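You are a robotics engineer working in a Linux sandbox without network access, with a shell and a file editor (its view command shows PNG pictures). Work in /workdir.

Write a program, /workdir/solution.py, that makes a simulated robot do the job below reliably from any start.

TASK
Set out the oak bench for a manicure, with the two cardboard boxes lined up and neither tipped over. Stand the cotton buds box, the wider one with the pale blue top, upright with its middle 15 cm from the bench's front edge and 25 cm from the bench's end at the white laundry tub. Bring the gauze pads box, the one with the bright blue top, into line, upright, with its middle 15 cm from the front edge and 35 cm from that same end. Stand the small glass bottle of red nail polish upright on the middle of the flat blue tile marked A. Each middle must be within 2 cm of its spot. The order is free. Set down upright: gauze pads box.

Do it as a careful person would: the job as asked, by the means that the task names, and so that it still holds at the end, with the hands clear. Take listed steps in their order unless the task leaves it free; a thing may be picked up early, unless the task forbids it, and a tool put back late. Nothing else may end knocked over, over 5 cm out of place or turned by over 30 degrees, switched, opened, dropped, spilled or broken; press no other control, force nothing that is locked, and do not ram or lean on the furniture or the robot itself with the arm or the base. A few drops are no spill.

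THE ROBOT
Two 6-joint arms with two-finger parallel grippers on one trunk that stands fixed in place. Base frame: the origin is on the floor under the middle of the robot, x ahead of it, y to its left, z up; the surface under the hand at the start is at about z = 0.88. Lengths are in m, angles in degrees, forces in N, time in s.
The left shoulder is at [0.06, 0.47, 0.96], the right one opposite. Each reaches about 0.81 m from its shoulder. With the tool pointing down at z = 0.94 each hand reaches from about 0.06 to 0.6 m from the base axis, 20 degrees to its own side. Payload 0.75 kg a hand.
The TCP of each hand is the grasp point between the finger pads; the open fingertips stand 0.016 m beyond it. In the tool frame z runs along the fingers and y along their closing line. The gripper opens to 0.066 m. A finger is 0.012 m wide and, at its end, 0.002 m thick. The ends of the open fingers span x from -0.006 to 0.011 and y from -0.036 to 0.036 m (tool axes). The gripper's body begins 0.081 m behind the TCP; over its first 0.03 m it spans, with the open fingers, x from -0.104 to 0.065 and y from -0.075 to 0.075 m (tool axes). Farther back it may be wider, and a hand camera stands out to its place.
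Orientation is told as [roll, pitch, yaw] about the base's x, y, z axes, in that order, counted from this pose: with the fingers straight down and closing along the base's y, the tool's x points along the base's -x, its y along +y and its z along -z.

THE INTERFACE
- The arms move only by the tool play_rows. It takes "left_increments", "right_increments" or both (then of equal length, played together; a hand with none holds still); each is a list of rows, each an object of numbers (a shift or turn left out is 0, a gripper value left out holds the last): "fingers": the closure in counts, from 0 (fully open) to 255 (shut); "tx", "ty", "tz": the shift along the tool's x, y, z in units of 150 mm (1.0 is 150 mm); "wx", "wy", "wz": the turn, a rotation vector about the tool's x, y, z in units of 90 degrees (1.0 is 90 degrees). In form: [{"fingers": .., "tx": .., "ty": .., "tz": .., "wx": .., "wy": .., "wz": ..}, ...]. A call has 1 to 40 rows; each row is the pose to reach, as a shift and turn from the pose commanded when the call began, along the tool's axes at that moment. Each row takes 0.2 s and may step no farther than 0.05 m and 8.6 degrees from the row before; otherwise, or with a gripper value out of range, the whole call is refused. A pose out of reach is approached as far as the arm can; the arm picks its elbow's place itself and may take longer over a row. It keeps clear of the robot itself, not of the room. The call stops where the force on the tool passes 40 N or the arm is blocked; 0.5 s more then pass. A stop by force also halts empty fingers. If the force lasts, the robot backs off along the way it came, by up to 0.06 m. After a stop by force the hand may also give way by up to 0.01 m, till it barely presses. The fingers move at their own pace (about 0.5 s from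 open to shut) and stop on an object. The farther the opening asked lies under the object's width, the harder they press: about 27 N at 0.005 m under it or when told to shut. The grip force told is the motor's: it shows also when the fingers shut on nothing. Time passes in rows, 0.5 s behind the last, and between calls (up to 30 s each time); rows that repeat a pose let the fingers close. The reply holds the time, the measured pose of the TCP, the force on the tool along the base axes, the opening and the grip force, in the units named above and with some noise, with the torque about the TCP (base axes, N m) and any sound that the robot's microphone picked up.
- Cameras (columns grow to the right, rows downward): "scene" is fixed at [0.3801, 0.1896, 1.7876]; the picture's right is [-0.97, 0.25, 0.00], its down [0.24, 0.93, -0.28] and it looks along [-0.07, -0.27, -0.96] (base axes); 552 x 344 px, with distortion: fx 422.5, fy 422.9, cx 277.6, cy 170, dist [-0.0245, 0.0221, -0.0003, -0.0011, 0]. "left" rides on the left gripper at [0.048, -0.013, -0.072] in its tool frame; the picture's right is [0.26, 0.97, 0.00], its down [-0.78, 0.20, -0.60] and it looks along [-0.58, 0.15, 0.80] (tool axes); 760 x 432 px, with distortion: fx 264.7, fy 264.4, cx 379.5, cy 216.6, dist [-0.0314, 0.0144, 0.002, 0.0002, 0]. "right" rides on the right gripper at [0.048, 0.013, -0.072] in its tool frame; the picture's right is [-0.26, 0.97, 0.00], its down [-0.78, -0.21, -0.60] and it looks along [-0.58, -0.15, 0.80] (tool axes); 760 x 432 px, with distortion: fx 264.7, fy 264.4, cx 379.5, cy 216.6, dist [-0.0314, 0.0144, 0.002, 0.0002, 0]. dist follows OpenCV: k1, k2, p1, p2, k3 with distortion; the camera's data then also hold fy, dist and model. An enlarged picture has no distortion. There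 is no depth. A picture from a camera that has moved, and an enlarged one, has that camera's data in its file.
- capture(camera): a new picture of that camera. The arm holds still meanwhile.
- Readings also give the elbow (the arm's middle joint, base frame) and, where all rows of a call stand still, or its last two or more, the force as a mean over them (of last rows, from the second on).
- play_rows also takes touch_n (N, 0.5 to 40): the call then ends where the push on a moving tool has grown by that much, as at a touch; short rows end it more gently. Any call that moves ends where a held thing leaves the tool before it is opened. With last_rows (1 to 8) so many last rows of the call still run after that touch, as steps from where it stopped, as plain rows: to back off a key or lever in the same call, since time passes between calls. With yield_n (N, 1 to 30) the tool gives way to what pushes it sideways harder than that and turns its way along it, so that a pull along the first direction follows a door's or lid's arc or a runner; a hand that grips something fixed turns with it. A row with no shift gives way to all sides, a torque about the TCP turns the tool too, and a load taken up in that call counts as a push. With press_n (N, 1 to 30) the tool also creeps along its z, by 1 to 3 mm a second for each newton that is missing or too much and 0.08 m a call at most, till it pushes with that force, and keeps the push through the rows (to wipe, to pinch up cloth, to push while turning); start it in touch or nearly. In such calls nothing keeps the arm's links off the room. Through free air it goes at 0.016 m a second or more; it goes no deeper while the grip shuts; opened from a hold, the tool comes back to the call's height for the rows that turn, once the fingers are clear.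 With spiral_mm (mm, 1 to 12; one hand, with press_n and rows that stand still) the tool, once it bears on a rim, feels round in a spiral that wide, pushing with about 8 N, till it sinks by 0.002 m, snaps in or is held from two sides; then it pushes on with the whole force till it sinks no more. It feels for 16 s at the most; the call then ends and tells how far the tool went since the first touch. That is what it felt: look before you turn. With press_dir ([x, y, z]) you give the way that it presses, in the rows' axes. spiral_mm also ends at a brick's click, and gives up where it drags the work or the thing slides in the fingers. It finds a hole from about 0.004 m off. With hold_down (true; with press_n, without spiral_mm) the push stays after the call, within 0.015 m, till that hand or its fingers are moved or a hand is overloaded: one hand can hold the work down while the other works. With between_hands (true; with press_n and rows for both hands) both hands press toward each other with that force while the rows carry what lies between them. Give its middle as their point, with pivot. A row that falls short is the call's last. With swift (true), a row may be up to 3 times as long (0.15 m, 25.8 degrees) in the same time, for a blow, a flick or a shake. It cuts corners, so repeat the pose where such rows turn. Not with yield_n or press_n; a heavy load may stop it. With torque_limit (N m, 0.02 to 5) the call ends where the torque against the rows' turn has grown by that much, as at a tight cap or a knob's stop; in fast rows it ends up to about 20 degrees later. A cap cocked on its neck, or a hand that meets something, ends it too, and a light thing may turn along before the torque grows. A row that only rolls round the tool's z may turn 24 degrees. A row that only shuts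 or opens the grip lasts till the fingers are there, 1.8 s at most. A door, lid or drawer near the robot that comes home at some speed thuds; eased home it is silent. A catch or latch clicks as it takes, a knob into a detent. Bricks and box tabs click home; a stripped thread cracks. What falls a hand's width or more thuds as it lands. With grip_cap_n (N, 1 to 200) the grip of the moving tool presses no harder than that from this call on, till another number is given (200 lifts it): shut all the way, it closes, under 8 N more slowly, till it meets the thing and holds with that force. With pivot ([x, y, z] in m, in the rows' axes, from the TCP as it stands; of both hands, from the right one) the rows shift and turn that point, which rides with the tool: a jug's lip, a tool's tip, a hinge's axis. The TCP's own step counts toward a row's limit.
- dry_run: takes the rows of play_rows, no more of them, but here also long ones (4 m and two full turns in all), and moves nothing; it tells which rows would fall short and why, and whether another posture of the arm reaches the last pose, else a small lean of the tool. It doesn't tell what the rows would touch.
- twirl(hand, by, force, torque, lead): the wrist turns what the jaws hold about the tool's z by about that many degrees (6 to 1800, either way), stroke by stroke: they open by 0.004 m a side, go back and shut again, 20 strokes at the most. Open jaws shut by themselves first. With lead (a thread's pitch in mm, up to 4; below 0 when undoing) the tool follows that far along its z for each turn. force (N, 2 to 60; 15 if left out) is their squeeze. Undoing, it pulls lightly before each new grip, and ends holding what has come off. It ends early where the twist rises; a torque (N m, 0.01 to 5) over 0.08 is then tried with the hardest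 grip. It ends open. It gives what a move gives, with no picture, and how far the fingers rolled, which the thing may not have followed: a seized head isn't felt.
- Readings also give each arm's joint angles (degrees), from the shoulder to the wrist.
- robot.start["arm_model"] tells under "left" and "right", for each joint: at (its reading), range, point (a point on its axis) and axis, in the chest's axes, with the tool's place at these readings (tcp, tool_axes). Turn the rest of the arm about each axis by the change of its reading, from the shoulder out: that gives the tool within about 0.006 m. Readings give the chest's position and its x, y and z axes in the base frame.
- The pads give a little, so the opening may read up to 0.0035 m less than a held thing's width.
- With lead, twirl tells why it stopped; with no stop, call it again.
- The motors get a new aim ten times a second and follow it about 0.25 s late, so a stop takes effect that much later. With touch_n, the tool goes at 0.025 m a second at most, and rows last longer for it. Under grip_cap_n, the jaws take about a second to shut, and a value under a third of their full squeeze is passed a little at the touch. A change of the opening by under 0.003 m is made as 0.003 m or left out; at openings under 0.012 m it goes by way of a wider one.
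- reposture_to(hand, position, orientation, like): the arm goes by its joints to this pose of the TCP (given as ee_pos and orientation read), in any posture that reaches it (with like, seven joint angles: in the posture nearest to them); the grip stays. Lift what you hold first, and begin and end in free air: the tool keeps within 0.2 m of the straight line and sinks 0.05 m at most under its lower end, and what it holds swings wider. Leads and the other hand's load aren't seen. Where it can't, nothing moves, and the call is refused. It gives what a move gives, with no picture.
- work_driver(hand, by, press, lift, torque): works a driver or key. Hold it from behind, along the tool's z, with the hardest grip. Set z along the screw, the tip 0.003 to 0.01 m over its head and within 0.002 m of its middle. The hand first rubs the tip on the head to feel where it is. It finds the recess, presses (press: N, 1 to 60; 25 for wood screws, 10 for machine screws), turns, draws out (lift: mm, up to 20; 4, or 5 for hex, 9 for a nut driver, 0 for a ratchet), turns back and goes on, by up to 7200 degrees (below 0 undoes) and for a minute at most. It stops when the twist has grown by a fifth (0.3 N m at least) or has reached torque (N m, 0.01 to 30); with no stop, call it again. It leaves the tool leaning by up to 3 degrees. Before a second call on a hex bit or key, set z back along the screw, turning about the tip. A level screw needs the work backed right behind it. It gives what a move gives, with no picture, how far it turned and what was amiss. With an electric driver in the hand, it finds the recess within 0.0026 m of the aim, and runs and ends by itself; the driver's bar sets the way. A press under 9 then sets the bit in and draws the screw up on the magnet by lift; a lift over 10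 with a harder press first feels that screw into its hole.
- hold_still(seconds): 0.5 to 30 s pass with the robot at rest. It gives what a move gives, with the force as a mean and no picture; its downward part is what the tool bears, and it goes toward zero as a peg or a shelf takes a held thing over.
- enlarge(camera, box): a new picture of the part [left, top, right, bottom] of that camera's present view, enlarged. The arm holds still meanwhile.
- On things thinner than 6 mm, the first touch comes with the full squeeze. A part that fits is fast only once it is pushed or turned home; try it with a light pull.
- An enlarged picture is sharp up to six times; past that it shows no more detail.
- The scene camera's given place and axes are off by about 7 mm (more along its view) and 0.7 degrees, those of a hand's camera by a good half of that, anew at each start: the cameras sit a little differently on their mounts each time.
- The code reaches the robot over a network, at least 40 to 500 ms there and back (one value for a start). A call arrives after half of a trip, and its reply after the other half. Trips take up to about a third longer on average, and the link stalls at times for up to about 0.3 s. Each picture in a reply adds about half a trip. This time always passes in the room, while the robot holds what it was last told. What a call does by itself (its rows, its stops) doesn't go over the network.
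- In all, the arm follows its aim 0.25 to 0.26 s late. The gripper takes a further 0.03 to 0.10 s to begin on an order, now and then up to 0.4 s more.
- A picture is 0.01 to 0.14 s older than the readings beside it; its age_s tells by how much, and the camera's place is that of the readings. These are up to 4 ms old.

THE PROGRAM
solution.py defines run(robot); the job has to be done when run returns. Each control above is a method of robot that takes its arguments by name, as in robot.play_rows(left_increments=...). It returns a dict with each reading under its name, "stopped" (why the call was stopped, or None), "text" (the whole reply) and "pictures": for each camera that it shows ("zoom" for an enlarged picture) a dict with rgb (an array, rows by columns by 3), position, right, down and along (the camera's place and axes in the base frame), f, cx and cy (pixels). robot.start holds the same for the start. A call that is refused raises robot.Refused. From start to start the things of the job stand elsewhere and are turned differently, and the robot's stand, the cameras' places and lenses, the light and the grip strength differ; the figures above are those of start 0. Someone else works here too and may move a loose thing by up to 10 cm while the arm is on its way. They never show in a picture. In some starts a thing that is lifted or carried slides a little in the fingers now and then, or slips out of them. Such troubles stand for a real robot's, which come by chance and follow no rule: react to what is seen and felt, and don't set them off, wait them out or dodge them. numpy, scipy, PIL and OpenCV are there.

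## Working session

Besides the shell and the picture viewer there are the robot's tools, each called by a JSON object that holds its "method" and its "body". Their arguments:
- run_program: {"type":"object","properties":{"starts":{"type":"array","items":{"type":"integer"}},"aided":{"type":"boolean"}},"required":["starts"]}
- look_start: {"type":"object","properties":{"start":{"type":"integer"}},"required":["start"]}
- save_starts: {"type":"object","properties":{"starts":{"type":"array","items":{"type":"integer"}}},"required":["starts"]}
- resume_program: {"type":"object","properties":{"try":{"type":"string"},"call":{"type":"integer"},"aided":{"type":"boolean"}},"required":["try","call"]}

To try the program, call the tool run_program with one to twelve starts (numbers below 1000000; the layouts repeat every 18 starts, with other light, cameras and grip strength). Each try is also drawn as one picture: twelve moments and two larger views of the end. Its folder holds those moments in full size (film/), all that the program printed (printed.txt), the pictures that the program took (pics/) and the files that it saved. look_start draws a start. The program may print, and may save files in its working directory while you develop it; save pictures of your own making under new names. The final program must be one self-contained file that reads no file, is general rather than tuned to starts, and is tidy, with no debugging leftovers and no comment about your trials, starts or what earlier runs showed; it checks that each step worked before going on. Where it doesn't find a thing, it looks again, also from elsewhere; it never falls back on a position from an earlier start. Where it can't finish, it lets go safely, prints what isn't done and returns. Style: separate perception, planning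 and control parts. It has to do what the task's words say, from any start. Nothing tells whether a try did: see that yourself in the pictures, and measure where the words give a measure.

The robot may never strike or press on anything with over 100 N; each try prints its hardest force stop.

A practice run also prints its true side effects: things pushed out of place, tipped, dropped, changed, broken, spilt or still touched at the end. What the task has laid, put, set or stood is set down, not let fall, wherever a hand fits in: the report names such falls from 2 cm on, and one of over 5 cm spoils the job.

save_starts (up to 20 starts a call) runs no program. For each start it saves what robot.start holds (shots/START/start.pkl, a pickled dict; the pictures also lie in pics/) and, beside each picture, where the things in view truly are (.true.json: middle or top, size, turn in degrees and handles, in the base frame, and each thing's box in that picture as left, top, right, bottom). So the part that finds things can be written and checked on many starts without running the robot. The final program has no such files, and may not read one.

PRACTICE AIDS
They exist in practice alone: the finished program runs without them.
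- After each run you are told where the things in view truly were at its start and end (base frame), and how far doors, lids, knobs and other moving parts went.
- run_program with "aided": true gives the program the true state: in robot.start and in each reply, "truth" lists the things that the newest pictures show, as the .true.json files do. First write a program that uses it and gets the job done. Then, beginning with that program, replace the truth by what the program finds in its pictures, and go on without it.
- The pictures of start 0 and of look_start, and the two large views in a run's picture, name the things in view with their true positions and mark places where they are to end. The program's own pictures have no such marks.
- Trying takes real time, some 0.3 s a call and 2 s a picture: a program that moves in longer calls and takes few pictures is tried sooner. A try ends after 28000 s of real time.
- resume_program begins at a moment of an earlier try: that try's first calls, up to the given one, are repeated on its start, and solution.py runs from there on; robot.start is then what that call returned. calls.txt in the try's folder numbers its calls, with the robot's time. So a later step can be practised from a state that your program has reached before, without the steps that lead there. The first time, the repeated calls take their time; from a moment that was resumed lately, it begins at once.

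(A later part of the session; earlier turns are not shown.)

```bash
cd /workdir && cat src/60_job.py
```

```text
# ---------------------------------------------------------------------------------------------
# Control: looking, and the steps of the job
# ---------------------------------------------------------------------------------------------

PARKED = {"left": Frame(np.array([0.30, 0.50, 1.12]), TOOL_DOWN),
          "right": Frame(np.array([0.28, -0.42, 1.12]), TOOL_DOWN)}
LOOKOUTS = [(hand, Frame(np.array(place), yawed(heading * DEGREE) @ TOOL_DOWN)) for hand, place, heading in (
    ("right", (0.33, -0.25, 1.12), -70), ("right", (0.30, -0.15, 1.12), 0), ("right", (0.36, -0.20, 1.12), 60),
    ("left", (0.30, 0.15, 1.12), 0), ("left", (0.36, 0.32, 1.12), -70))]
ALL_PARTS = {*THINGS, *BENCH_EDGES}
NEEDS = {BOTTLE: {BOTTLE, TILE}, COTTON: {COTTON, *BENCH_EDGES}, GAUZE: {GAUZE, *BENCH_EDGES}}
CLOSE_ENOUGH = 0.012
MOST_SLIDE = 0.007
HOVER = 0.008
MOST_MOVES = 24
MOST_DETOURS = 4


@dataclass(frozen=True, eq=False)
class Load:
    """A thing in a hand, with the tool's frame in the thing's own frame as taken and as last seen."""
    thing: Thing
    hand: str
    taken: Frame
    grip: Frame


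class Job:
    """Sets out the things one at a time, looking before and after each step."""

    def __init__(self, robot):
        self.rig = Rig(robot)
        self.arms = {hand: Arm(self.rig, hand) for hand in HANDS}
        self.scene = Picture(robot.start["pictures"]["scene"])
        self.survey = Survey(self.scene)
        self.load = None
        self.failures = []
        self.detours = dict.fromkeys(ORDER, 0)

    # Looking

    def _mount(self, hand, data):
        picture, tool = Picture(data), self.arms[hand].tool
        return locate_hand_camera(picture, tool) or tool.inverse() @ picture.given

    def _take_in(self, camera, data):
        load, hulls = self.load, []
        if load:
            hull = load.grip.to_own(corners(load.thing, 0.005))
            if camera == "scene":
                hulls = [self.survey.true_tool(load.hand, self.arms[load.hand].tool).to_base(hull)]
            elif camera == load.hand:
                hulls = [hull]
        if camera == "scene":
            view = scene_view(self.survey, data, self.rig.reply, hulls)
        else:
            view = hand_view(self.survey, camera, data, self.rig.reply, hulls)
        return self.survey.take_in(view, load and load.thing)

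    def look(self, camera):
        return self._take_in(camera, self.rig.picture(camera))

    def look_closely(self, places):
        """Looks at an enlarged part of the scene camera's view that holds the given places."""
        scene = self.scene
        points = (np.array([place[:2] for place in places])[:, None] + lattice(*[[-0.09, 0.09]] * 2)).reshape(-1, 2)
        pixels = scene.project(scene.given, np.column_stack([points, np.full(len(points), BENCH_Z + 0.04)]))
        box = np.clip([pixels.min(axis=0), pixels.max(axis=0)], 0, [scene.width, scene.height]).astype(int)
        if (box[1] - box[0]).min() < 20:
            return set()
        return self._take_in("scene", self.rig.picture("scene", box.ravel().tolist()))

    def park(self):
        for hand, arm in self.arms.items():
            if apart(arm.tool, PARKED[hand])[0] > 0.03:
                arm.travel(PARKED[hand])

    def survey_bench(self):
        """With the hands clear, finds all things anew. Whatever does not show is forgotten."""
        self.park()
        seen = self.look("scene") | self.survey.known.difference(THINGS)
        if not seen >= set(THINGS):
            seen |= self.look_closely([*self.survey.layout().values(), (0.35, -0.2), (0.58, 0.25)])
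        for thing in set(THINGS) - seen:
            self.survey.forget(thing)
        for hand, tool in LOOKOUTS:
            if seen >= ALL_PARTS:
                break
            self.arms[hand].travel(tool)
            seen |= self.look(hand)
            self.arms[hand].travel(PARKED[hand])

    def planner(self):
        linkages = {hand: arm.linkage for hand, arm in self.arms.items()}
        return Planner(linkages, self.survey.layout(), self.survey.pose(BENCH), self.survey.clutter, self.failures)

    # Moving one thing

    def _refreshed(self, move):
        """The move with its start brought up to date, provided that the thing has stayed there."""
        pose, thing = self.survey.pose(move.thing), move.thing
        if pose is None:
            raise Setback(f"the {thing.name} is no longer where it was")
        twist = wrap(pose[2] - move.start[2], SYMMETRY[thing.shape])
        if np.linalg.norm(pose[:2] - move.start[:2]) > 0.02 or abs(twist) > 12 * DEGREE:
            raise Setback(f"the {thing.name} is no longer where it was")
        return replace(move, start=np.array([*pose[:2], move.start[2] + twist]))

    def _grip_reading(self, move, back):
        tool = placed(move.thing, move.start, self.survey.layout()) @ move.grip
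        return self.survey.reading_for(move.hand, backed_off(tool, back))

    def _sighted(self, move):
        """The move brought up to date with a look from its hand."""
        if not any(move.thing in self.look(move.hand) for _ in range(2)):
            raise Setback(f"the {move.thing.name} does not show in front of the hand")
        return self._refreshed(move)

    def close_in(self, move):
        """Brings the open fingers round a thing by sight. Returns the move with its true start."""
        arm = self.arms[move.hand]
        arm.travel(self._grip_reading(move, STAND_OFF))
        move = self._sighted(move)
        for _ in range(4):
            aim = self._grip_reading(move, 0.055)
            arm.go(aim, stride=0.015)
            move = self._sighted(move)
            if apart(aim, self._grip_reading(move, 0.055))[0] < 0.005:
                break
        else:
            raise Setback(f"the {move.thing.name} does not stay in its place")
        arm.go(self._grip_reading(move, 0.0), stride=0.015)
        self.look(move.hand)
        move = self._refreshed(move)
        arm.settle(self._grip_reading(move, 0.0), (0.004, 0.002, 0.004))
        return move

    def grasp(self, move):
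        arm, thing = self.arms[move.hand], move.thing
        arm.set_fingers(SHUT)
        grip = placed(thing, move.start, self.survey.layout()).inverse() @ self.survey.true_tool(move.hand, arm.tool)
        grip = replace(grip, origin=grip.origin * [1, 0, 1])
        self.load = Load(thing, move.hand, grip, grip)
        self.survey.forget(thing)
        self._feel_load()

    def _feel_load(self):
        load = self.load
        width = 2 * BOTTLE_CAP[0][0] if load.thing is BOTTLE else load.thing.size[1]
        if not self.arms[load.hand].holds(width):
            self.load = None
            raise Setback(f"the {load.thing.name} is not between the fingers")

    def _see_load(self):
        """Looks how the load sits in the fingers, and past it. Tells whether it sits as it was taken."""
        self._feel_load()
        load, mount = self.load, self.survey.mounts[self.load.hand]
        data = self.rig.picture(load.hand)
        picture = Picture(data)
        if load.thing is BOTTLE:
            picture = picture.without(mount, both_fingers(self.arms[load.hand].opening), 3)
        grip = grip_in_view(picture, mount, load.thing, load.taken)
        self.load = replace(load, grip=grip or load.grip)
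        self._take_in(load.hand, data)
        return grip is not None and apart(grip, load.taken)[0] < MOST_SLIDE

    def _load_frame(self):
        load = self.load
        return self.survey.true_tool(load.hand, self.arms[load.hand].tool) @ load.grip.inverse()

    def _holding(self, frame):
        """The reading at which the load stands at `frame`."""
        return self.survey.reading_for(self.load.hand, frame @ self.load.grip)

    def carry(self, move):
        """Lifts the load a little and takes it over its destination. Returns the move with its true end.

        At each stop on the way it looks at the load and at what lies ahead.
        """
        arm, here = self.arms[move.hand], move.start
        leg = self.planner().carry_way(move, here)[:1]
        for _ in range(14):
            arm.go(*map(self._holding, leg), stride=0.015)
            arm.settle(self._holding(leg[-1]), (0.004, 0.004, 0.004), free=False)
            here = pose_of(leg[-1])
            if not self._see_load():
                raise Setback(f"the {move.thing.name} no longer shows where the fingers took it")
            if np.linalg.norm(here[:2] - move.end[:2]) > 0.045:
                self.look("scene")
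            planner = self.planner()
            move = planner.redirected(move)
            if np.linalg.norm(here[:2] - move.end[:2]) < 0.008:
                return move
            leg = next_leg(move.thing, planner.carry_way(move, here))
        raise Setback(f"the place for the {move.thing.name} keeps changing")

    def set_down(self, pose):
        """Lowers the load at a pose close by until it is borne, and lets go."""
        load, arm = self.load, self.arms[self.load.hand]
        now, rest = self._load_frame(), placed(load.thing, pose, self.survey.layout())
        if apart(now, rest)[0] > HOVER:
            hover = rest.nudged(UP * HOVER)
            raised = now.nudged(UP * max(0.0, hover.origin[2] - now.origin[2]))
            arm.go(self._holding(raised), self._holding(hover), stride=0.008, free=False)
            self._see_load()
            if self._load_frame().origin[2] > rest.origin[2] + 0.003:
                arm.settle(self._holding(hover), (0.004, 0.003, 0.004), free=False)
        for depth in (0.003, 0.006):
            arm.go(self._holding(rest.nudged(-UP * depth)), stride=0.004, free=False)
            self._feel_load()
            if self._load_frame().origin[2] < rest.origin[2] + 0.002:
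                break
        self.survey.expect(load.thing, pose)
        self.load = None
        arm.set_fingers(OPEN)

    def clear_hands(self):
        """Sets down whatever is still held, opens the fingers and draws them back from the bench."""
        if self.load:
            with contextlib.suppress(Setback):
                self.set_down(self.planner().resting_place(self.load.thing, self._load_frame()))
            self.load = None
        for arm in self.arms.values():
            if arm.opening < FULL_OPENING - 0.003:
                arm.set_fingers(OPEN)
            if arm.tool.origin[2] < BENCH_Z + 0.12:
                arm.go(backed_off(arm.tool, STAND_OFF), stride=0.015)

    # The whole job

    def undone(self, tolerance):
        layout, bench = self.survey.layout(), self.survey.pose(BENCH)
        return [thing for thing in ORDER if not is_set_out(thing, layout, bench, tolerance)]

    def next_move(self):
        ready = [thing for thing in self.undone(CLOSE_ENOUGH)
                 if self.survey.known >= NEEDS[thing] and self.detours[thing] < MOST_DETOURS]
        return self.planner().next_move(ready)

    def make(self, move):
        try:
            move = self.close_in(move)
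            self.grasp(move)
            move = self.carry(move)
            self.set_down(move.end)
        except Setback:
            self.failures.append(move)
            raise
        self.detours[move.thing] += not move.to_goal

    def do(self):
        pictures = self.rig.robot.start["pictures"]
        for hand in HANDS:
            self.survey.mounts[hand] = self._mount(hand, pictures[hand])
        for camera in ("scene", *HANDS):
            self._take_in(camera, pictures[camera])
        for moves_left in range(MOST_MOVES, -1, -1):
            try:
                self.clear_hands()
                self.survey_bench()
                move = self.next_move() if moves_left else None
                if move is None:
                    break
                self.make(move)
            except Setback as setback:
                print(f"Setback: {setback}.")
        for thing in self.undone(TOLERANCE):
            print(f"Not done: the {thing.name} is not on its spot.")


def run(robot):
    Job(robot).do()
```

```bash
cd /workdir && cat src/10_picture.py
```

```text
# ---------------------------------------------------------------------------------------------
# Perception: pictures and outlines
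# ---------------------------------------------------------------------------------------------

OAK_CHROMA = np.array([0.18, -0.33])
NEAREST = 0.012
LEAST_POINTS = 10


def ramp(values, low, high):
    return np.clip((values - low) / (high - low), 0.0, 1.0).astype(np.float32)


class Picture:
    """An undistorted picture with its colour cues, each a map of values from 0 to 1."""

    def __init__(self, data):
        axes = np.array([data["right"], data["down"], data["along"]], float).T
        self.given = Frame(np.array(data["position"], float), Rotation.from_matrix(axes).as_matrix())
        self.focal = np.array([data["f"], data.get("fy", data["f"])])
        self.centre = np.array([data["cx"], data["cy"]])
        rgb = np.ascontiguousarray(data["rgb"], np.float32)
        self.height, self.width = rgb.shape[:2]
        self.clear = np.ones(rgb.shape[:2], np.float32)
        if "dist" in data:
            rgb = self._undistorted(rgb, np.array(data["dist"], float))
        self.rgb = cv2.GaussianBlur(rgb, (0, 0), 0.7)
        self.cues = self._colour_cues()

    def _undistorted(self, rgb, dist):
        lens = np.array([[self.focal[0], 0, self.centre[0]], [0, self.focal[1], self.centre[1]], [0, 0, 1]])
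        maps = cv2.initUndistortRectifyMap(lens, dist, None, lens, (self.width, self.height), cv2.CV_32F)
        self.clear = cv2.remap(self.clear, *maps, cv2.INTER_NEAREST)
        return cv2.remap(rgb, *maps, cv2.INTER_LINEAR, borderMode=cv2.BORDER_REPLICATE)

    def _colour_cues(self):
        """Colour classes, after the oak in view has been used to balance colour and exposure."""
        logs = np.log(self.rgb + 8)
        chroma = np.dstack([logs[..., 0] - logs[..., 1], logs[..., 2] - logs[..., 1]])
        level = self.rgb.max(axis=2)
        oak = (np.abs(chroma - OAK_CHROMA) < [0.13, 0.13]).all(axis=2) & (level > 110)
        oak_level = 190.0
        if oak.mean() > 0.03:
            chroma += np.clip(OAK_CHROMA - np.median(chroma[oak], axis=0), -0.08, 0.08)
            oak_level = np.median(level[oak])
        redness, blueness = chroma[..., 0], chroma[..., 1] - chroma[..., 0]
        level = level / oak_level
        lit = ramp(level, 0.22, 0.40)
        bright = ramp(-redness, 0.17, 0.32) * ramp(level, 0.12, 0.25)
        cool = np.maximum(ramp(blueness, -0.42, -0.14) * lit, bright)
        return {"red": ramp(redness, 0.40, 0.70) * ramp(level, 0.15, 0.30),
                "bright": bright,
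                "pale": ramp(blueness, -0.02, 0.06) * (1 - bright) * ramp(level, 0.45, 0.60),
                "cool": cool,
                "pale outline": cool - 0.5 * bright,
                "bright outline": 0.5 * cool + 0.5 * bright,
                "oak": ramp(level * (1 - np.exp(blueness)), 0.05, 0.30),
                "bare": (np.abs(chroma - OAK_CHROMA) < [0.14, 0.17]).all(axis=2).astype(np.float32),
                "dark": 1 - ramp(level, 0.30, 0.60)}

    def project(self, camera, points):
        own = camera.to_own(points)
        return own[..., :2] / np.maximum(own[..., 2:], 1e-4) * self.focal + self.centre

    def sample(self, image, pixels):
        """Values of a map at pixels of any shape; zero outside the picture."""
        flat = np.clip(pixels, -9, 9999).reshape(-1, 2).astype(np.float32)
        padded = np.vstack([flat, np.zeros((-len(flat) % 256 or 256, 2), np.float32)]).reshape(-1, 256, 2)
        values = cv2.remap(image, padded, None, cv2.INTER_LINEAR)
        return values.reshape(-1, *image.shape[2:])[:len(flat)].reshape(*pixels.shape[:-1], *image.shape[2:])

    def hull_mask(self, camera, points, margin):
        """The pixels that a convex body covers, and `margin` pixels round them."""
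        mask = np.zeros((self.height, self.width), np.uint8)
        own = camera.to_own(points)
        ahead, behind = own[own[:, 2] >= NEAREST], own[own[:, 2] < NEAREST]
        if len(ahead):
            cuts = [a + (b - a) * (a[2] - NEAREST) / (a[2] - b[2]) for a in ahead for b in behind]
            pixels = self.project(camera, camera.to_base(np.vstack([ahead, *cuts])))
            hull = cv2.convexHull(np.round(pixels).astype(np.int32))
            cv2.fillConvexPoly(mask, hull, 1)
            cv2.polylines(mask, [hull], True, 1, max(1, 2 * margin))
        return mask.astype(np.float32)

    def without(self, camera, bodies, margin):
        """This picture with some convex bodies masked out."""
        masked = copy.copy(self)
        for points in bodies:
            masked.clear = masked.clear * (1 - self.hull_mask(camera, points, margin))
        return masked


@dataclass(eq=False)
class Outline:
    """Points on a body's edges, each with the direction that leads out of it as the eye sees it.

    Going outward, the named cue falls; with no cue, the colour changes in some way.
    """
    points: np.ndarray
    outward: np.ndarray
    cue: str


def outline_along(segments, eye, inner, cue, spacing):
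    points, tangents = [np.zeros((0, 3))], [np.zeros((0, 3))]
    for a, b in segments:
        count = max(1, round(np.linalg.norm(b - a) / spacing))
        points.append(a + np.outer((np.arange(count) + 0.5) / count, b - a))
        tangents.append(np.tile(b - a, (count, 1)))
    points = np.vstack(points)
    outward = unit(np.cross(np.vstack(tangents), points - eye))
    outward *= np.sign(np.sum(outward * (points - inner), axis=1))[:, None]
    return Outline(points, outward, cue)


def rim(points, eye):
    """Index pairs of the edges that bound a convex body as the eye sees it."""
    rays = unit(points - eye)
    ahead = unit(rays.mean(axis=0))
    across = np.linalg.svd(ahead[None])[2][1:]
    flat = rays @ across.T / np.maximum(rays @ ahead, 0.02)[:, None]
    hull = cv2.convexHull(flat.astype(np.float32), returnPoints=False).ravel()
    return list(zip(hull, np.roll(hull, -1)))


def silhouette(points, eye, cue, spacing):
    segments = [(points[i], points[j]) for i, j in rim(points, eye)]
    return outline_along(segments, eye, points.mean(axis=0), cue, spacing)


def box_creases(thing, eye, spacing):
    """The edges between two faces of a box that both face the eye."""
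    points, middle = corners(thing), UP * thing.size[2] / 2
    half = np.array(thing.size) / 2
    facing = np.sign(eye - middle) * (np.abs(eye - middle) - half > 0.04 * np.linalg.norm(eye - middle))
    sides = np.sign(points - middle)
    segments = [(points[i], points[j]) for i, j in itertools.combinations(range(8), 2)
                if np.sum((sides[i] == sides[j]) & (sides[i] == facing)) == 2]
    return outline_along(segments, eye, middle, None, spacing)


def bottle_outlines(eye):
    """The red body's rim where the cap leaves it free, and the cap's top."""
    body = silhouette(rings(BOTTLE_BODY, 32), eye, "red", 0.003)
    rays = body.points[:, None] + np.linspace(0, 0.08, 41)[:, None] * unit(eye - body.points)[:, None]
    covered = ((np.linalg.norm(rays[..., :2], axis=2) < 0.0115) & (rays[..., 2] > BOTTLE_BODY[-1][1])
               & (rays[..., 2] < BOTTLE.size[2] + 0.002)).any(axis=1)
    outlines = [Outline(body.points[~covered], body.outward[~covered], "red")]
    if unit(eye - UP * BOTTLE.size[2])[2] > 0.4:
        outlines.append(silhouette(rings(BOTTLE_CAP[-1:], 16), eye, "cool", 0.004))
    return outlines


def thing_outlines(thing, eye):
    """The outlines of a thing in its own frame, for an eye given in that frame."""
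    if thing.shape == "bottle":
        return bottle_outlines(eye)
    if thing.shape == "tile":
        return [silhouette(corners(thing), eye, "bright", 0.004)]
    return [silhouette(corners(thing), eye, thing.colour + " outline", 0.004), box_creases(thing, eye, 0.004)]


def bench_outline(eye, edge):
    """The front edge (0) or the end (1) of the bench, whose frame lies at the corner between them."""
    corner = -UP * BENCH_THICKNESS * (eye[edge] < 0)
    far = ([0.0, 0.95, 0.0], [0.42, 0.0, 0.0])[edge]
    return outline_along([(corner, corner + far)], eye, np.array([0.3, 0.5, 0.0]), "oak", 0.008)


def colour_spots(thing):
    """Points in the thing's own frame at which its colour shows from above."""
    length, width, height = thing.size
    if thing.shape == "bottle":
        return rings([(0.0125, 0.030)], 12)
    if thing.shape == "tile":
        return rings([(0.021, height)], 12)
    return np.array([[x * length, y * width, height] for x in np.linspace(-0.4, 0.4, 5) for y in (-0.3, 0.0, 0.3)])


@dataclass(eq=False)
class Edges:
    """Where the points of an outline were found: a pixel on the edge, and the edge's normal."""
    points: np.ndarray
    pixels: np.ndarray
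    normals: np.ndarray
    slack: np.ndarray
    in_view: int

    def only(self, chosen):
        return Edges(self.points[chosen], self.pixels[chosen], self.normals[chosen], self.slack[chosen], self.in_view)


def trace(picture, camera, frame, outline, reach):
    """Looks across an outline for its edge, up to `reach` times each point's slack away."""
    points = frame.to_base(outline.points)
    depth = camera.to_own(points)[:, 2]
    pixels = picture.project(camera, points)
    keep = (depth > 2 * NEAREST) & (picture.sample(picture.clear, pixels) > 0.99)
    points, depth, pixels = points[keep], depth[keep], pixels[keep]
    outward = outline.outward[keep] @ frame.axes.T
    tangent = np.cross(outward, points - camera.origin)
    along = unit(picture.project(camera, points + 1e-4 * unit(tangent)) - pixels)
    normals = along[:, ::-1] * [1, -1]
    normals *= np.sign(np.sum(normals * (picture.project(camera, points + 1e-4 * outward) - pixels), axis=1))[:, None]
    slack = 0.8 + 0.0005 * picture.focal[0] / depth
    if not len(points):
        return Edges(outline.points[keep], pixels, normals, slack, 0)

    span = int(np.ceil(reach * slack.max())) + 5
    offsets = np.arange(-span, span + 1.0)
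    across = pixels[:, None] + offsets[:, None] * normals[:, None]
    colours = picture.sample(picture.rgb, across)
    change = np.linalg.norm(np.roll(colours, -1, axis=1) - np.roll(colours, 1, axis=1), axis=2)

    def mean_at(values, shifts):
        return np.mean([np.roll(values, -shift, axis=1) for shift in shifts], axis=0)

    if outline.cue:
        cue = picture.sample(picture.cues[outline.cue], across)
        step = mean_at(cue, (-3, -2, -1)) - mean_at(cue, (1, 2, 3))
        score = np.where(step > 0.25, step * np.sqrt(change), 0.0)
    else:
        score = np.where(change > 9, np.sqrt(change), 0.0)
    nearness = 1 - 0.5 * (offsets / (reach * slack[:, None])) ** 2
    score *= np.where(nearness >= 0.5, nearness, 0.0)
    score *= mean_at(picture.sample(picture.clear, across), (-2, 0, 2)) > 0.99

    rows, best = np.arange(len(points)), score.argmax(axis=1)
    found = score[rows, best] > 0
    window = np.clip(best[:, None] + np.arange(-2, 3), 0, 2 * span)
    weights = change[rows[:, None], window] ** 3 + 1e-9
    shift = np.sum(weights * offsets[window], axis=1) / weights.sum(axis=1)
    pixels = pixels + shift[:, None] * normals
    return Edges(outline.points[keep], pixels, normals, slack, len(points)).only(found)


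def misses(picture, camera, frame, edges):
    """How far each point's image lies from its edge, in units of its slack."""
    gaps = picture.project(camera, frame.to_base(edges.points)) - edges.pixels
    return np.sum(gaps * edges.normals, axis=1) / edges.slack


def fitting(picture, camera, frame, edges):
    """The edges that lie on the outline, or evenly just inside it, as where bright surroundings bleed in."""
    miss = misses(picture, camera, frame, edges)
    return edges.only(np.abs(miss - np.clip(miss.sum() / max(len(miss), 1), 0.0, 0.9)) < 1.0)


def contrast(picture, camera, frame, outlines, shifts, probe, least):
    """For each shift of a body: the mean fall of the cues across its outlines.

    The mean is taken over at least `least` points, so that a body barely in view scores low.
    """
    total, count = 0.0, 0.0
    for outline in outlines:
        if outline.cue and len(outline.points):
            points = frame.to_base(outline.points)
            pixel = np.linalg.norm(points - camera.origin, axis=1, keepdims=True) / picture.focal[0]
            step = outline.outward @ frame.axes.T * np.maximum(probe, 2.5 * pixel)
            sides = [picture.project(camera, side + shifts[:, None]) for side in (points - step, points + step)]
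            seen = picture.sample(picture.clear, sides[0]) * picture.sample(picture.clear, sides[1])
            inner, outer = (picture.sample(picture.cues[outline.cue], side) for side in sides)
            total, count = total + np.sum((inner - outer) * seen, axis=1), count + seen.sum(axis=1)
    return total / np.maximum(count, least)


def best_pose(picture, camera, thing, foot, middle, shifts, yaws):
    """The (score, pose) among shifts from `middle` and yaws that suits the picture best."""
    shifts = np.column_stack([shifts, np.zeros(len(shifts))])
    best = (-np.inf, None)
    for yaw in yaws:
        frame = standing([*middle, yaw], foot)
        outlines = [Outline(o.points[::2], o.outward[::2], o.cue)
                    for o in thing_outlines(thing, frame.to_own(camera.origin))]
        least = 0.5 * sum(len(o.points) for o in outlines if o.cue)
        spots = picture.project(camera, frame.to_base(colour_spots(thing)) + shifts[:, None])
        seen = picture.sample(picture.clear, spots)
        coloured = picture.sample(picture.cues[thing.colour], spots) * seen
        colour = coloured.sum(axis=1) / np.maximum(seen.sum(axis=1), 4)
        scores = np.minimum(colour, 0.8) * (0.2 + contrast(picture, camera, frame, outlines, shifts, 0.004, least))
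        k = scores.argmax()
        best = max(best, (scores[k], np.array([*(middle + shifts[k, :2]), yaw])), key=lambda found: found[0])
    return best


def nearest_fit(picture, camera, thing, foot, pose):
    """The pose within a centimetre or so of `pose` at which the thing's outline shows best."""
    frame = standing(pose, foot)
    outlines = thing_outlines(thing, frame.to_own(camera.origin))
    shifts = lattice(span(0.012, 0.002), span(0.012, 0.002), [0.0])
    least = 0.25 * sum(len(outline.points) for outline in outlines if outline.cue)
    scores = contrast(picture, camera, frame, outlines, shifts, 0.003, least) - 5 * np.linalg.norm(shifts, axis=1)
    return pose + shifts[scores.argmax()]


def likely_poses(picture, camera, thing, tile, region):
    """Poses within region = (x0, y0, x1, y1) at which the thing may be standing, best first."""
    cell = 0.004
    xs, ys = np.arange(region[0], region[2], cell), np.arange(region[1], region[3], cell)
    cells = lattice(xs, ys, [BENCH_Z + colour_spots(thing)[0, 2]]).reshape(len(xs), len(ys), 3)
    pixels = picture.project(camera, cells)
    coloured = picture.sample(picture.cues[thing.colour] * picture.clear, pixels) > 0.5
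    patches = cv2.morphologyEx(coloured.astype(np.uint8), cv2.MORPH_CLOSE, np.ones((3, 3), np.uint8))
    count, labels, stats, _ = cv2.connectedComponentsWithStats(patches)
    smallest = {"box": 40, "tile": 25, "bottle": 4}[thing.shape]
    period = SYMMETRY[thing.shape]
    found = []
    for label in sorted(range(1, count), key=lambda k: -stats[k, cv2.CC_STAT_AREA])[:5]:
        if stats[label, cv2.CC_STAT_AREA] < smallest:
            break
        patch = (labels == label).astype(np.uint8)
        middle = cells[patch > 0][:, :2].mean(axis=0)
        places = cells[cv2.dilate(patch, np.ones((7, 7), np.uint8)) > 0][:, :2]
        places = places[np.argsort(np.linalg.norm(places - middle, axis=1))[:1500]]
        foot = foot_height(thing, middle, tile)
        _, pose = best_pose(picture, camera, thing, foot, middle, places - middle, np.arange(0, period, np.radians(10)))
        foot = foot_height(thing, pose, tile)
        yaws = pose[2] + span(min(np.radians(7.5), period / 4), np.radians(2.5))
        found.append(best_pose(picture, camera, thing, foot, pose[:2], lattice(*[span(0.012, 0.002)] * 2), yaws))
    return [pose for score, pose in sorted(found, key=lambda f: -f[0]) if score > 0.22]


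def likely_bench(picture, camera, pose, edge, play, twist):
    """The bench pose near `pose` at which its front edge (0) or its end (1) shows best, or None."""
    best = (0.4, None)
    for yaw in pose[2] + span(twist, np.radians(0.5)):
        frame = standing([pose[0], pose[1], yaw])
        outline = bench_outline(frame.to_own(camera.origin), edge)
        shifts = np.outer(span(play, 0.003), frame.axes[:, edge])
        scores = contrast(picture, camera, frame, [outline], shifts, 0.004, 16)
        k = scores.argmax()
        if scores[k] > best[0]:
            best = (scores[k], np.array([*(pose[:2] + shifts[k, :2]), yaw]))
    return best[1]


def locate_hand_camera(picture, tool):
    """The hand camera's frame in the tool frame, from where it sees the open fingertips, or None."""
    camera, own = tool.inverse() @ picture.given, standing([0, 0, 0], 0)
    outlines = []
    for side in (-1, 1):
        a, b, c, d, e = tip = finger_corners(side, FULL_OPENING)[:5]
        segments = [(b + 0.08 * (a - b), b + 0.5 * (a - b)), (c, d), (d + 0.08 * (e - d), d + 0.5 * (e - d))]
        outlines.append(outline_along(segments, camera.origin, tip.mean(axis=0), "dark", 0.002))
    shifts = lattice(*[span(0.016, 0.002)] * 3)
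    camera = camera.nudged(-shifts[contrast(picture, camera, own, outlines, shifts, 0.0015, 10).argmax()])
    for reach in (3, 2, 1.5):
        edges = [trace(picture, camera, own, outline, reach) for outline in outlines]
        if any(len(e.points) < 0.6 * len(o.points) for e, o in zip(edges, outlines)):
            return None

        def residuals(shift):
            return np.concatenate([misses(picture, camera.nudged(shift), own, e) for e in edges])

        fit = least_squares(residuals, np.zeros(3), loss="cauchy", f_scale=0.3, x_scale=0.001)
        camera = camera.nudged(fit.x)
    return camera if np.median(np.abs(fit.fun)) < 0.3 else None


def grip_in_view(picture, camera, thing, grip):
    """The grip on a held thing as the hand's camera shows it, or None if the thing does not show.

    The thing may have slid from where `grip` has it, and swung between the pads. A change is
    a shift and a turn along the thing's axes; its other three parts only take up small errors.
    """
    held = grip.inverse()
    play = np.array([0.003, 0.001, 0.004, 0.015, 0.06, 0.015])

    def moved(change):
        return (Frame(np.zeros(3), turn(held.axes @ change[3:])) @ held).nudged(held.axes @ change[:3])

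    def outlines_at(frame):
        return thing_outlines(thing, frame.to_own(camera.origin))[:2 if thing.shape == "box" else 1]

    def score(change):
        frame, shifts = moved(change), np.outer(span(0.004, 0.002), held.axes[:, 0])
        outlines = outlines_at(frame)
        least = 0.35 * len(outlines[0].points)
        return contrast(picture, camera, frame, outlines, shifts, 0.002, least).max() - 0.8 * abs(change[4])

    start = change = max(lattice([0], [0], np.arange(-0.036, 0.007, 0.003), [0], span(0.3, 0.1), [0]), key=score)
    for reach in (4, 3, 2):
        edges = [trace(picture, camera, moved(change), outline, reach) for outline in outlines_at(moved(change))]

        def residuals(step):
            miss = np.concatenate([misses(picture, camera, moved(change + step * play), e) for e in edges])
            return np.concatenate([np.arcsinh(2 * miss) / 3, (change - start) / play + step])

        change = change + play * least_squares(residuals, np.zeros(6)).x
    found = np.sum(np.abs(misses(picture, camera, moved(change), edges[0])) < 1.3)
    if found < max(LEAST_POINTS, 0.5 * edges[0].in_view):
        return None
    return moved(change * [1, 0, 1, 0, 1, 0]).inverse()
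```

```bash
cd /workdir && cat src/20_survey.py src/30_linkage.py
```

```text
# ---------------------------------------------------------------------------------------------
# Perception: one estimate of the bench, the things and the errors of cameras and hands
# ---------------------------------------------------------------------------------------------

BENCH = "bench"
BENCH_EDGES = ((BENCH, 0), (BENCH, 1))
UNKNOWN = np.diag([0.2, 0.2, 1.0]) ** 2
NEARBY = np.diag([0.01, 0.01, 0.1]) ** 2
WORK_REGION = (0.15, -0.65, 0.78, 0.60)
CELL = 0.01
GRID = np.stack(np.meshgrid(np.arange(WORK_REGION[0], WORK_REGION[2], CELL),
                            np.arange(WORK_REGION[1], WORK_REGION[3], CELL), indexing="ij"), axis=-1)
HAND_ERROR = np.diag([0.006] * 3 + [2.5 * DEGREE] * 3) ** 2


@dataclass(eq=False)
class View:
    """A picture, the camera that took it and, for a hand's camera, the tool's reading."""
    picture: Picture
    source: str
    tool: Frame = None


@dataclass(eq=False)
class Sighting:
    """The edges of a thing, or one edge of the bench, as found in a picture.

    Of the `whole` number of points on its outline, some are in view and some of those were found.
    """
    part: object
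    body: object
    foot: float
    pose: np.ndarray
    edges: list
    found: int = 0
    in_view: int = 0
    whole: int = 0

    @property
    def share(self):
        return self.found / max(self.in_view, 1)

    def shows(self, share_in_view, share_of_whole):
        return self.share >= share_in_view and self.found >= max(LEAST_POINTS, share_of_whole * self.whole)


class Survey:
    """A Kalman filter whose measurements are the edges found in pictures."""

    def __init__(self, scene_picture):
        along = scene_picture.given.axes[:, 2]
        scene = block_diag(0.007 ** 2 * np.eye(3) + 0.012 ** 2 * np.outer(along, along),
                           (0.6 * DEGREE) ** 2 * np.eye(3))
        blocks = {"scene": scene, "left": HAND_ERROR, "right": HAND_ERROR,
                  BENCH: np.diag([0.2, 0.3, 0.1]) ** 2, **{thing: UNKNOWN for thing in THINGS}}
        ends = np.cumsum([len(block) for block in blocks.values()])
        self.at = {key: slice(end - len(blocks[key]), end) for key, end in zip(blocks, ends)}
        self.cov = block_diag(*blocks.values())
        self.mean = np.zeros(len(self.cov))
        self.mean[self.at[BENCH]] = [0.24, -0.45, 0.0]
        self.known = set()
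        self.mounts = {}
        self.last_tools = {}
        self.clutter = np.zeros(GRID.shape[:2], bool)

    def pose(self, body):
        return self.mean[self.at[body]].copy() if body in self.known or body == BENCH else None

    def layout(self):
        return {thing: self.pose(thing) for thing in THINGS if thing in self.known}

    def frame(self, body):
        return placed(body, self.pose(body), self.layout())

    def true_tool(self, hand, tool, state=None):
        """Where a tool that reads `tool` truly is."""
        error = (self.mean if state is None else state)[self.at[hand]]
        return tool.nudged(error[:3], error[3:])

    def reading_for(self, hand, tool):
        """What a tool has to read in order to be truly at `tool`."""
        error = self.mean[self.at[hand]]
        return tool.nudged(-error[:3], -error[3:])

    def camera(self, view, state):
        if view.source in HANDS:
            return self.true_tool(view.source, view.tool, state) @ self.mounts[view.source]
        error = state[self.at["scene"]]
        return view.picture.given.nudged(error[:3], error[3:])

    def forget(self, thing):
        self.known.discard(thing)
        self.cov = self._loosened(self.cov, thing)

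    def expect(self, thing, pose):
        """Notes where a thing has been put, until a picture tells better."""
        self.known.add(thing)
        self.mean[self.at[thing]] = pose
        self.cov = self._loosened(self.cov, thing, NEARBY)

    def _loosened(self, cov, body, prior=UNKNOWN):
        cov, at = cov.copy(), self.at[body]
        cov[at, :] = cov[:, at] = 0.0
        cov[at, at] = prior
        return cov

    def _drift(self, hand, tool):
        """A hand's error changes with its posture, the more the farther it has gone."""
        last = self.last_tools.get(hand, tool)
        gone = np.linalg.norm(tool.origin - last.origin) + 0.2 * np.linalg.norm(rotvec_of(tool.axes @ last.axes.T))
        kept, at = np.exp(-(gone + 0.004) / 0.8), self.at[hand]
        self.mean[at] *= kept
        self.cov[at, :] *= kept
        self.cov[:, at] *= kept
        self.cov[at, at] += (1 - kept ** 2) * HAND_ERROR
        self.last_tools[hand] = tool

    def _misses(self, view, state, sighting):
        camera, frame = self.camera(view, state), standing(state[self.at[sighting.body]], sighting.foot)
        return np.concatenate([misses(view.picture, camera, frame, edges) for edges in sighting.edges])

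    def _solve(self, view, mean, cov, sightings, state, robust=True):
        """The most likely (state, covariance, cost), given a prior and some sightings."""
        prior = np.linalg.inv(cov)
        indices = np.arange(len(mean))
        for _ in range(4):
            information, gradient = prior.copy(), prior @ (state - mean)
            cost = (state - mean) @ gradient
            for sighting in sightings:
                used = np.concatenate([indices[self.at[view.source]], indices[self.at[sighting.body]]])
                miss = self._misses(view, state, sighting)
                slopes = np.column_stack([self._misses(view, state + 1e-6 * (indices == k), sighting) - miss
                                          for k in used]) / 1e-6
                weights = (1 / (1 + (miss / 0.7) ** 2) if robust else np.ones(len(miss))) / 3
                information[np.ix_(used, used)] += slopes.T @ (slopes * weights[:, None])
                gradient[used] += slopes.T @ (weights * miss)
                cost += weights @ miss ** 2
            state = state - np.linalg.solve(information, gradient)
        return state, np.linalg.inv(information), cost

    def _sight(self, view, part, pose, prior):
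        """Fits one thing or bench edge on its own, starting at `pose`, and tells how well it shows."""
        body = BENCH if part in BENCH_EDGES else part
        picture, at = view.picture, self.at[body]
        foot = foot_height(body, pose, self.pose(TILE))
        mean, cov = self.mean.copy(), self._loosened(self.cov, body, prior)
        mean[at] = pose
        state = mean
        for reach in (5, 3, 2):
            camera, frame = self.camera(view, state), standing(state[at], foot)
            eye = frame.to_own(camera.origin)
            outlines = [bench_outline(eye, part[1])] if body == BENCH else thing_outlines(body, eye)
            outlines = [outline for outline in outlines if outline.cue or reach < 5]
            edges = [trace(picture, camera, frame, outline, reach) for outline in outlines]
            if sum(len(e.points) for e in edges) < LEAST_POINTS:
                break
            state, _, _ = self._solve(view, mean, cov, [Sighting(part, body, foot, pose, edges)], state)
        camera, frame = self.camera(view, state), standing(state[at], foot)
        edges = [fitting(picture, camera, frame, e) for e in edges]
        cued = [(outline, e) for outline, e in zip(outlines, edges) if outline.cue]
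        return Sighting(part, body, foot, state[at], edges, found=sum(len(e.points) for _, e in cued),
                        in_view=sum(e.in_view for _, e in cued), whole=sum(len(o.points) for o, _ in cued))

    def _sight_thing(self, view, thing):
        """Looks for a thing at its last place and, unless it plainly stands there, all round.

        Returns a sighting or None, and whether that last place is in view and empty.
        """
        picture, camera, old = view.picture, self.camera(view, self.mean), self.pose(thing)
        best, vacated = None, False
        if old is not None:
            foot = foot_height(thing, old, self.pose(TILE))
            near = self._sight(view, thing, nearest_fit(picture, camera, thing, foot, old), NEARBY)
            vacated = near.in_view > max(2 * LEAST_POINTS, 0.3 * near.whole) and near.share < 0.25
            if near.shows(0.6, 0.2):
                best = near
        if camera.origin[2] > BENCH_Z + thing.size[2] + 0.02 and not (best and best.share > 0.88):
            region = WORK_REGION if old is None or vacated else (*(old[:2] - 0.2), *(old[:2] + 0.2))
            for pose in likely_poses(picture, camera, thing, self.pose(TILE), region)[:3]:
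                if old is not None:
                    pose[2] = old[2] + wrap(pose[2] - old[2], SYMMETRY[thing.shape])
                found = self._sight(view, thing, pose, UNKNOWN)
                if found.shows(0.68, 0.45) and (best is None or found.found > 1.1 * best.found):
                    best = found
        return best, vacated

    def _sight_bench(self, view, edge, pose):
        part = (BENCH, edge)
        play = 0.05 if part in self.known else (0.14, 0.3)[edge]
        twist = (6 if view.source in HANDS or (BENCH, 0) not in self.known and edge == 0 else 1.5) * DEGREE
        pose = likely_bench(view.picture, self.camera(view, self.mean), pose, edge, play, twist)
        if pose is None:
            return None
        sighting = self._sight(view, part, pose, UNKNOWN)
        return sighting if sighting.shows(0.6, 0.12) else None

    def _behind(self, view, layout, body):
        """The view with those things masked out that may stand between the camera and a body."""
        camera = self.camera(view, self.mean)
        ranges = {thing: np.linalg.norm(pose[:2] - camera.origin[:2]) for thing, pose in layout.items()}
        if body in (TILE, BENCH):
            before = [thing for thing in layout if thing is not body]
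        else:
            before = [thing for thing in layout if thing is not TILE and ranges[thing] < ranges.get(body, 0.0)]
        hulls = [placed(thing, layout[thing], layout).to_base(corners(thing, 0.002)) for thing in before]
        return replace(view, picture=view.picture.without(camera, hulls, 2))

    def take_in(self, view, held=None):
        """Updates the estimate with a picture. Returns the things and bench edges seen in it."""
        if view.source in HANDS:
            self._drift(view.source, view.tool)
        layout, sightings = self.layout(), []
        for thing in (thing for thing in THINGS if thing is not held):
            sighting, vacated = self._sight_thing(self._behind(view, layout, thing), thing)
            if sighting:
                layout[thing] = sighting.pose
                sightings.append(sighting)
            elif vacated:
                self.forget(thing)
        bare = self._behind(view, layout, BENCH)
        front = self._sight_bench(bare, 0, self.pose(BENCH))
        end = self._sight_bench(bare, 1, front.pose if front and (BENCH, 1) not in self.known else self.pose(BENCH))
        sightings += [sighting for sighting in (front, end) if sighting]
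        self._absorb(view, sightings)
        if view.source == "scene":
            self._map_clutter(bare)
        return {sighting.part for sighting in sightings}

    def _map_clutter(self, view):
        """Notes the cells of the bench top at which something other than bare oak shows."""
        picture = view.picture
        pixels = picture.project(self.camera(view, self.mean), np.dstack([GRID, np.full(GRID.shape[:2], BENCH_Z)]))
        shown = picture.sample(picture.clear, pixels) > 0.99
        covered = (picture.sample(picture.cues["bare"], pixels) < 0.5) & shown
        covered = cv2.morphologyEx(covered.astype(np.uint8), cv2.MORPH_OPEN, np.ones((2, 2), np.uint8)) > 0
        self.clutter = np.where(shown, covered, self.clutter)

    def _absorb(self, view, sightings):
        """Solves for all sightings together, dropping old places that no longer fit."""
        def solve(loose, used):
            mean, cov = self.mean.copy(), self.cov
            for sighting in loose:
                mean[self.at[sighting.body]] = sighting.pose
                cov = self._loosened(cov, sighting.body)
            return self._solve(view, mean, cov, used, mean, robust=False)

        loose = [s for s in sightings if s.body != BENCH and (s.body not in self.known or view.source == "scene")]
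        best = solve(loose, sightings)
        while best[2] > 25:
            trials = [(solve(loose, [t for t in sightings if t is not s]) if s.body == BENCH
                       else solve(loose + [s], sightings), s) for s in sightings if s not in loose]
            trial, culprit = min(trials, key=lambda t: t[0][2], default=(best, None))
            if trial[2] > best[2] - 25:
                break
            best = trial
            if culprit.body == BENCH:
                sightings.remove(culprit)
            else:
                loose.append(culprit)
        self.mean, self.cov, _ = best
        self.known.update(sighting.part for sighting in sightings)


def hand_view(survey, hand, data, reply, load=()):
    """A hand camera's picture, with the fingers and the load (given in the tool frame) masked out."""
    fingers = both_fingers(reply[hand + "_grip_width"])
    return View(Picture(data).without(survey.mounts[hand], [*fingers, *load], 4), hand, read_tool(reply, hand))


def scene_view(survey, data, reply, load=()):
    """A picture of the scene camera, with the arms and the load (given in the base frame) masked out."""
    view = View(Picture(data), "scene")
    cube = lattice(*[[-0.045, 0.045]] * 3)
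    bodies = list(load)
    for hand in HANDS:
        tool = read_tool(reply, hand)
        bodies += [tool.to_base(block_corners(block)) for block in HAND_BLOCKS]
        bodies += [tool.to_base(finger) for finger in both_fingers(reply[hand + "_grip_width"])]
        bodies.append(np.vstack([reply[hand + "_elbow"] + cube, tool.to_base(UP * WRIST_Z) + cube]))
    margin = round(0.012 * view.picture.focal[0])
    return replace(view, picture=view.picture.without(survey.camera(view, survey.mean), bodies, margin))


# ---------------------------------------------------------------------------------------------
# Planning: what an arm can reach
# ---------------------------------------------------------------------------------------------

WRIST_AXES = np.array([[0.0, 0.0, -1.0], [0.0, 1.0, 0.0], [1.0, 0.0, 0.0]])


def excess(amount, scale):
    """A cost that is zero up to zero and grows with the square beyond."""
    return (np.maximum(amount, 0.0) / scale) ** 2


class Linkage:
    """An arm with its elbow up. Its angles: swing, shoulder, elbow, forearm roll, wrist bend, tool roll."""

    def __init__(self, model, chest):
        self.shoulder, elbow, wrist = chest.to_base(np.array(model["point"])[[1, 3, 5]])
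        self.upper_arm = np.linalg.norm(elbow - self.shoulder)
        self.forearm = np.linalg.norm(wrist - elbow)

    def stretch(self, tool):
        return np.linalg.norm(tool.to_base(UP * WRIST_Z) - self.shoulder)

    def angles(self, tool):
        x, y, z = tool.to_base(UP * WRIST_Z) - self.shoulder
        a, b = self.upper_arm, self.forearm
        elbow = np.arccos(np.clip((x * x + y * y + z * z - a * a - b * b) / (2 * a * b), -1, 1))
        swing = np.arctan2(y, x)
        shoulder = -np.arctan2(z, np.hypot(x, y)) - np.arctan2(b * np.sin(elbow), a + b * np.cos(elbow))
        m = (yawed(swing) @ pitched(shoulder + elbow)).T @ tool.axes @ WRIST_AXES
        return np.array([swing, shoulder, elbow, np.arctan2(m[1, 0], -m[2, 0]),
                         np.arccos(np.clip(m[0, 0], -1, 1)), np.arctan2(m[0, 1], m[0, 2])])

    def tool(self, angles):
        swing, shoulder, elbow, forearm_roll, bend, tool_roll = angles
        upper, fore = yawed(swing) @ pitched(shoulder), yawed(swing) @ pitched(shoulder + elbow)
        wrist = self.shoulder + self.upper_arm * upper[:, 0] + self.forearm * fore[:, 0]
        axes = fore @ turn([forearm_roll, 0, 0]) @ pitched(bend) @ turn([tool_roll, 0, 0]) @ WRIST_AXES.T
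        return Frame(wrist - WRIST_Z * axes[:, 2], axes)

    def strain(self, tool, lenient=False):
        """How awkward a pose is: about 0 where it is easy, infinite where it is out of the question."""
        stretch = self.stretch(tool)
        most_stretch, least_bend = (0.588, 11) if lenient else (0.58, 14)
        if not 0.2 < stretch < most_stretch:
            return np.inf
        forearm_roll, bend, tool_roll = self.angles(tool)[3:] / DEGREE
        if not least_bend < bend < 118 or abs(forearm_roll) > 95 or abs(tool_roll) > 150:
            return np.inf
        return (excess(stretch - 0.53, 0.035) + excess(30 - bend, 15)
                + excess(abs(forearm_roll), 70) + excess(abs(tool_roll), 150))
```

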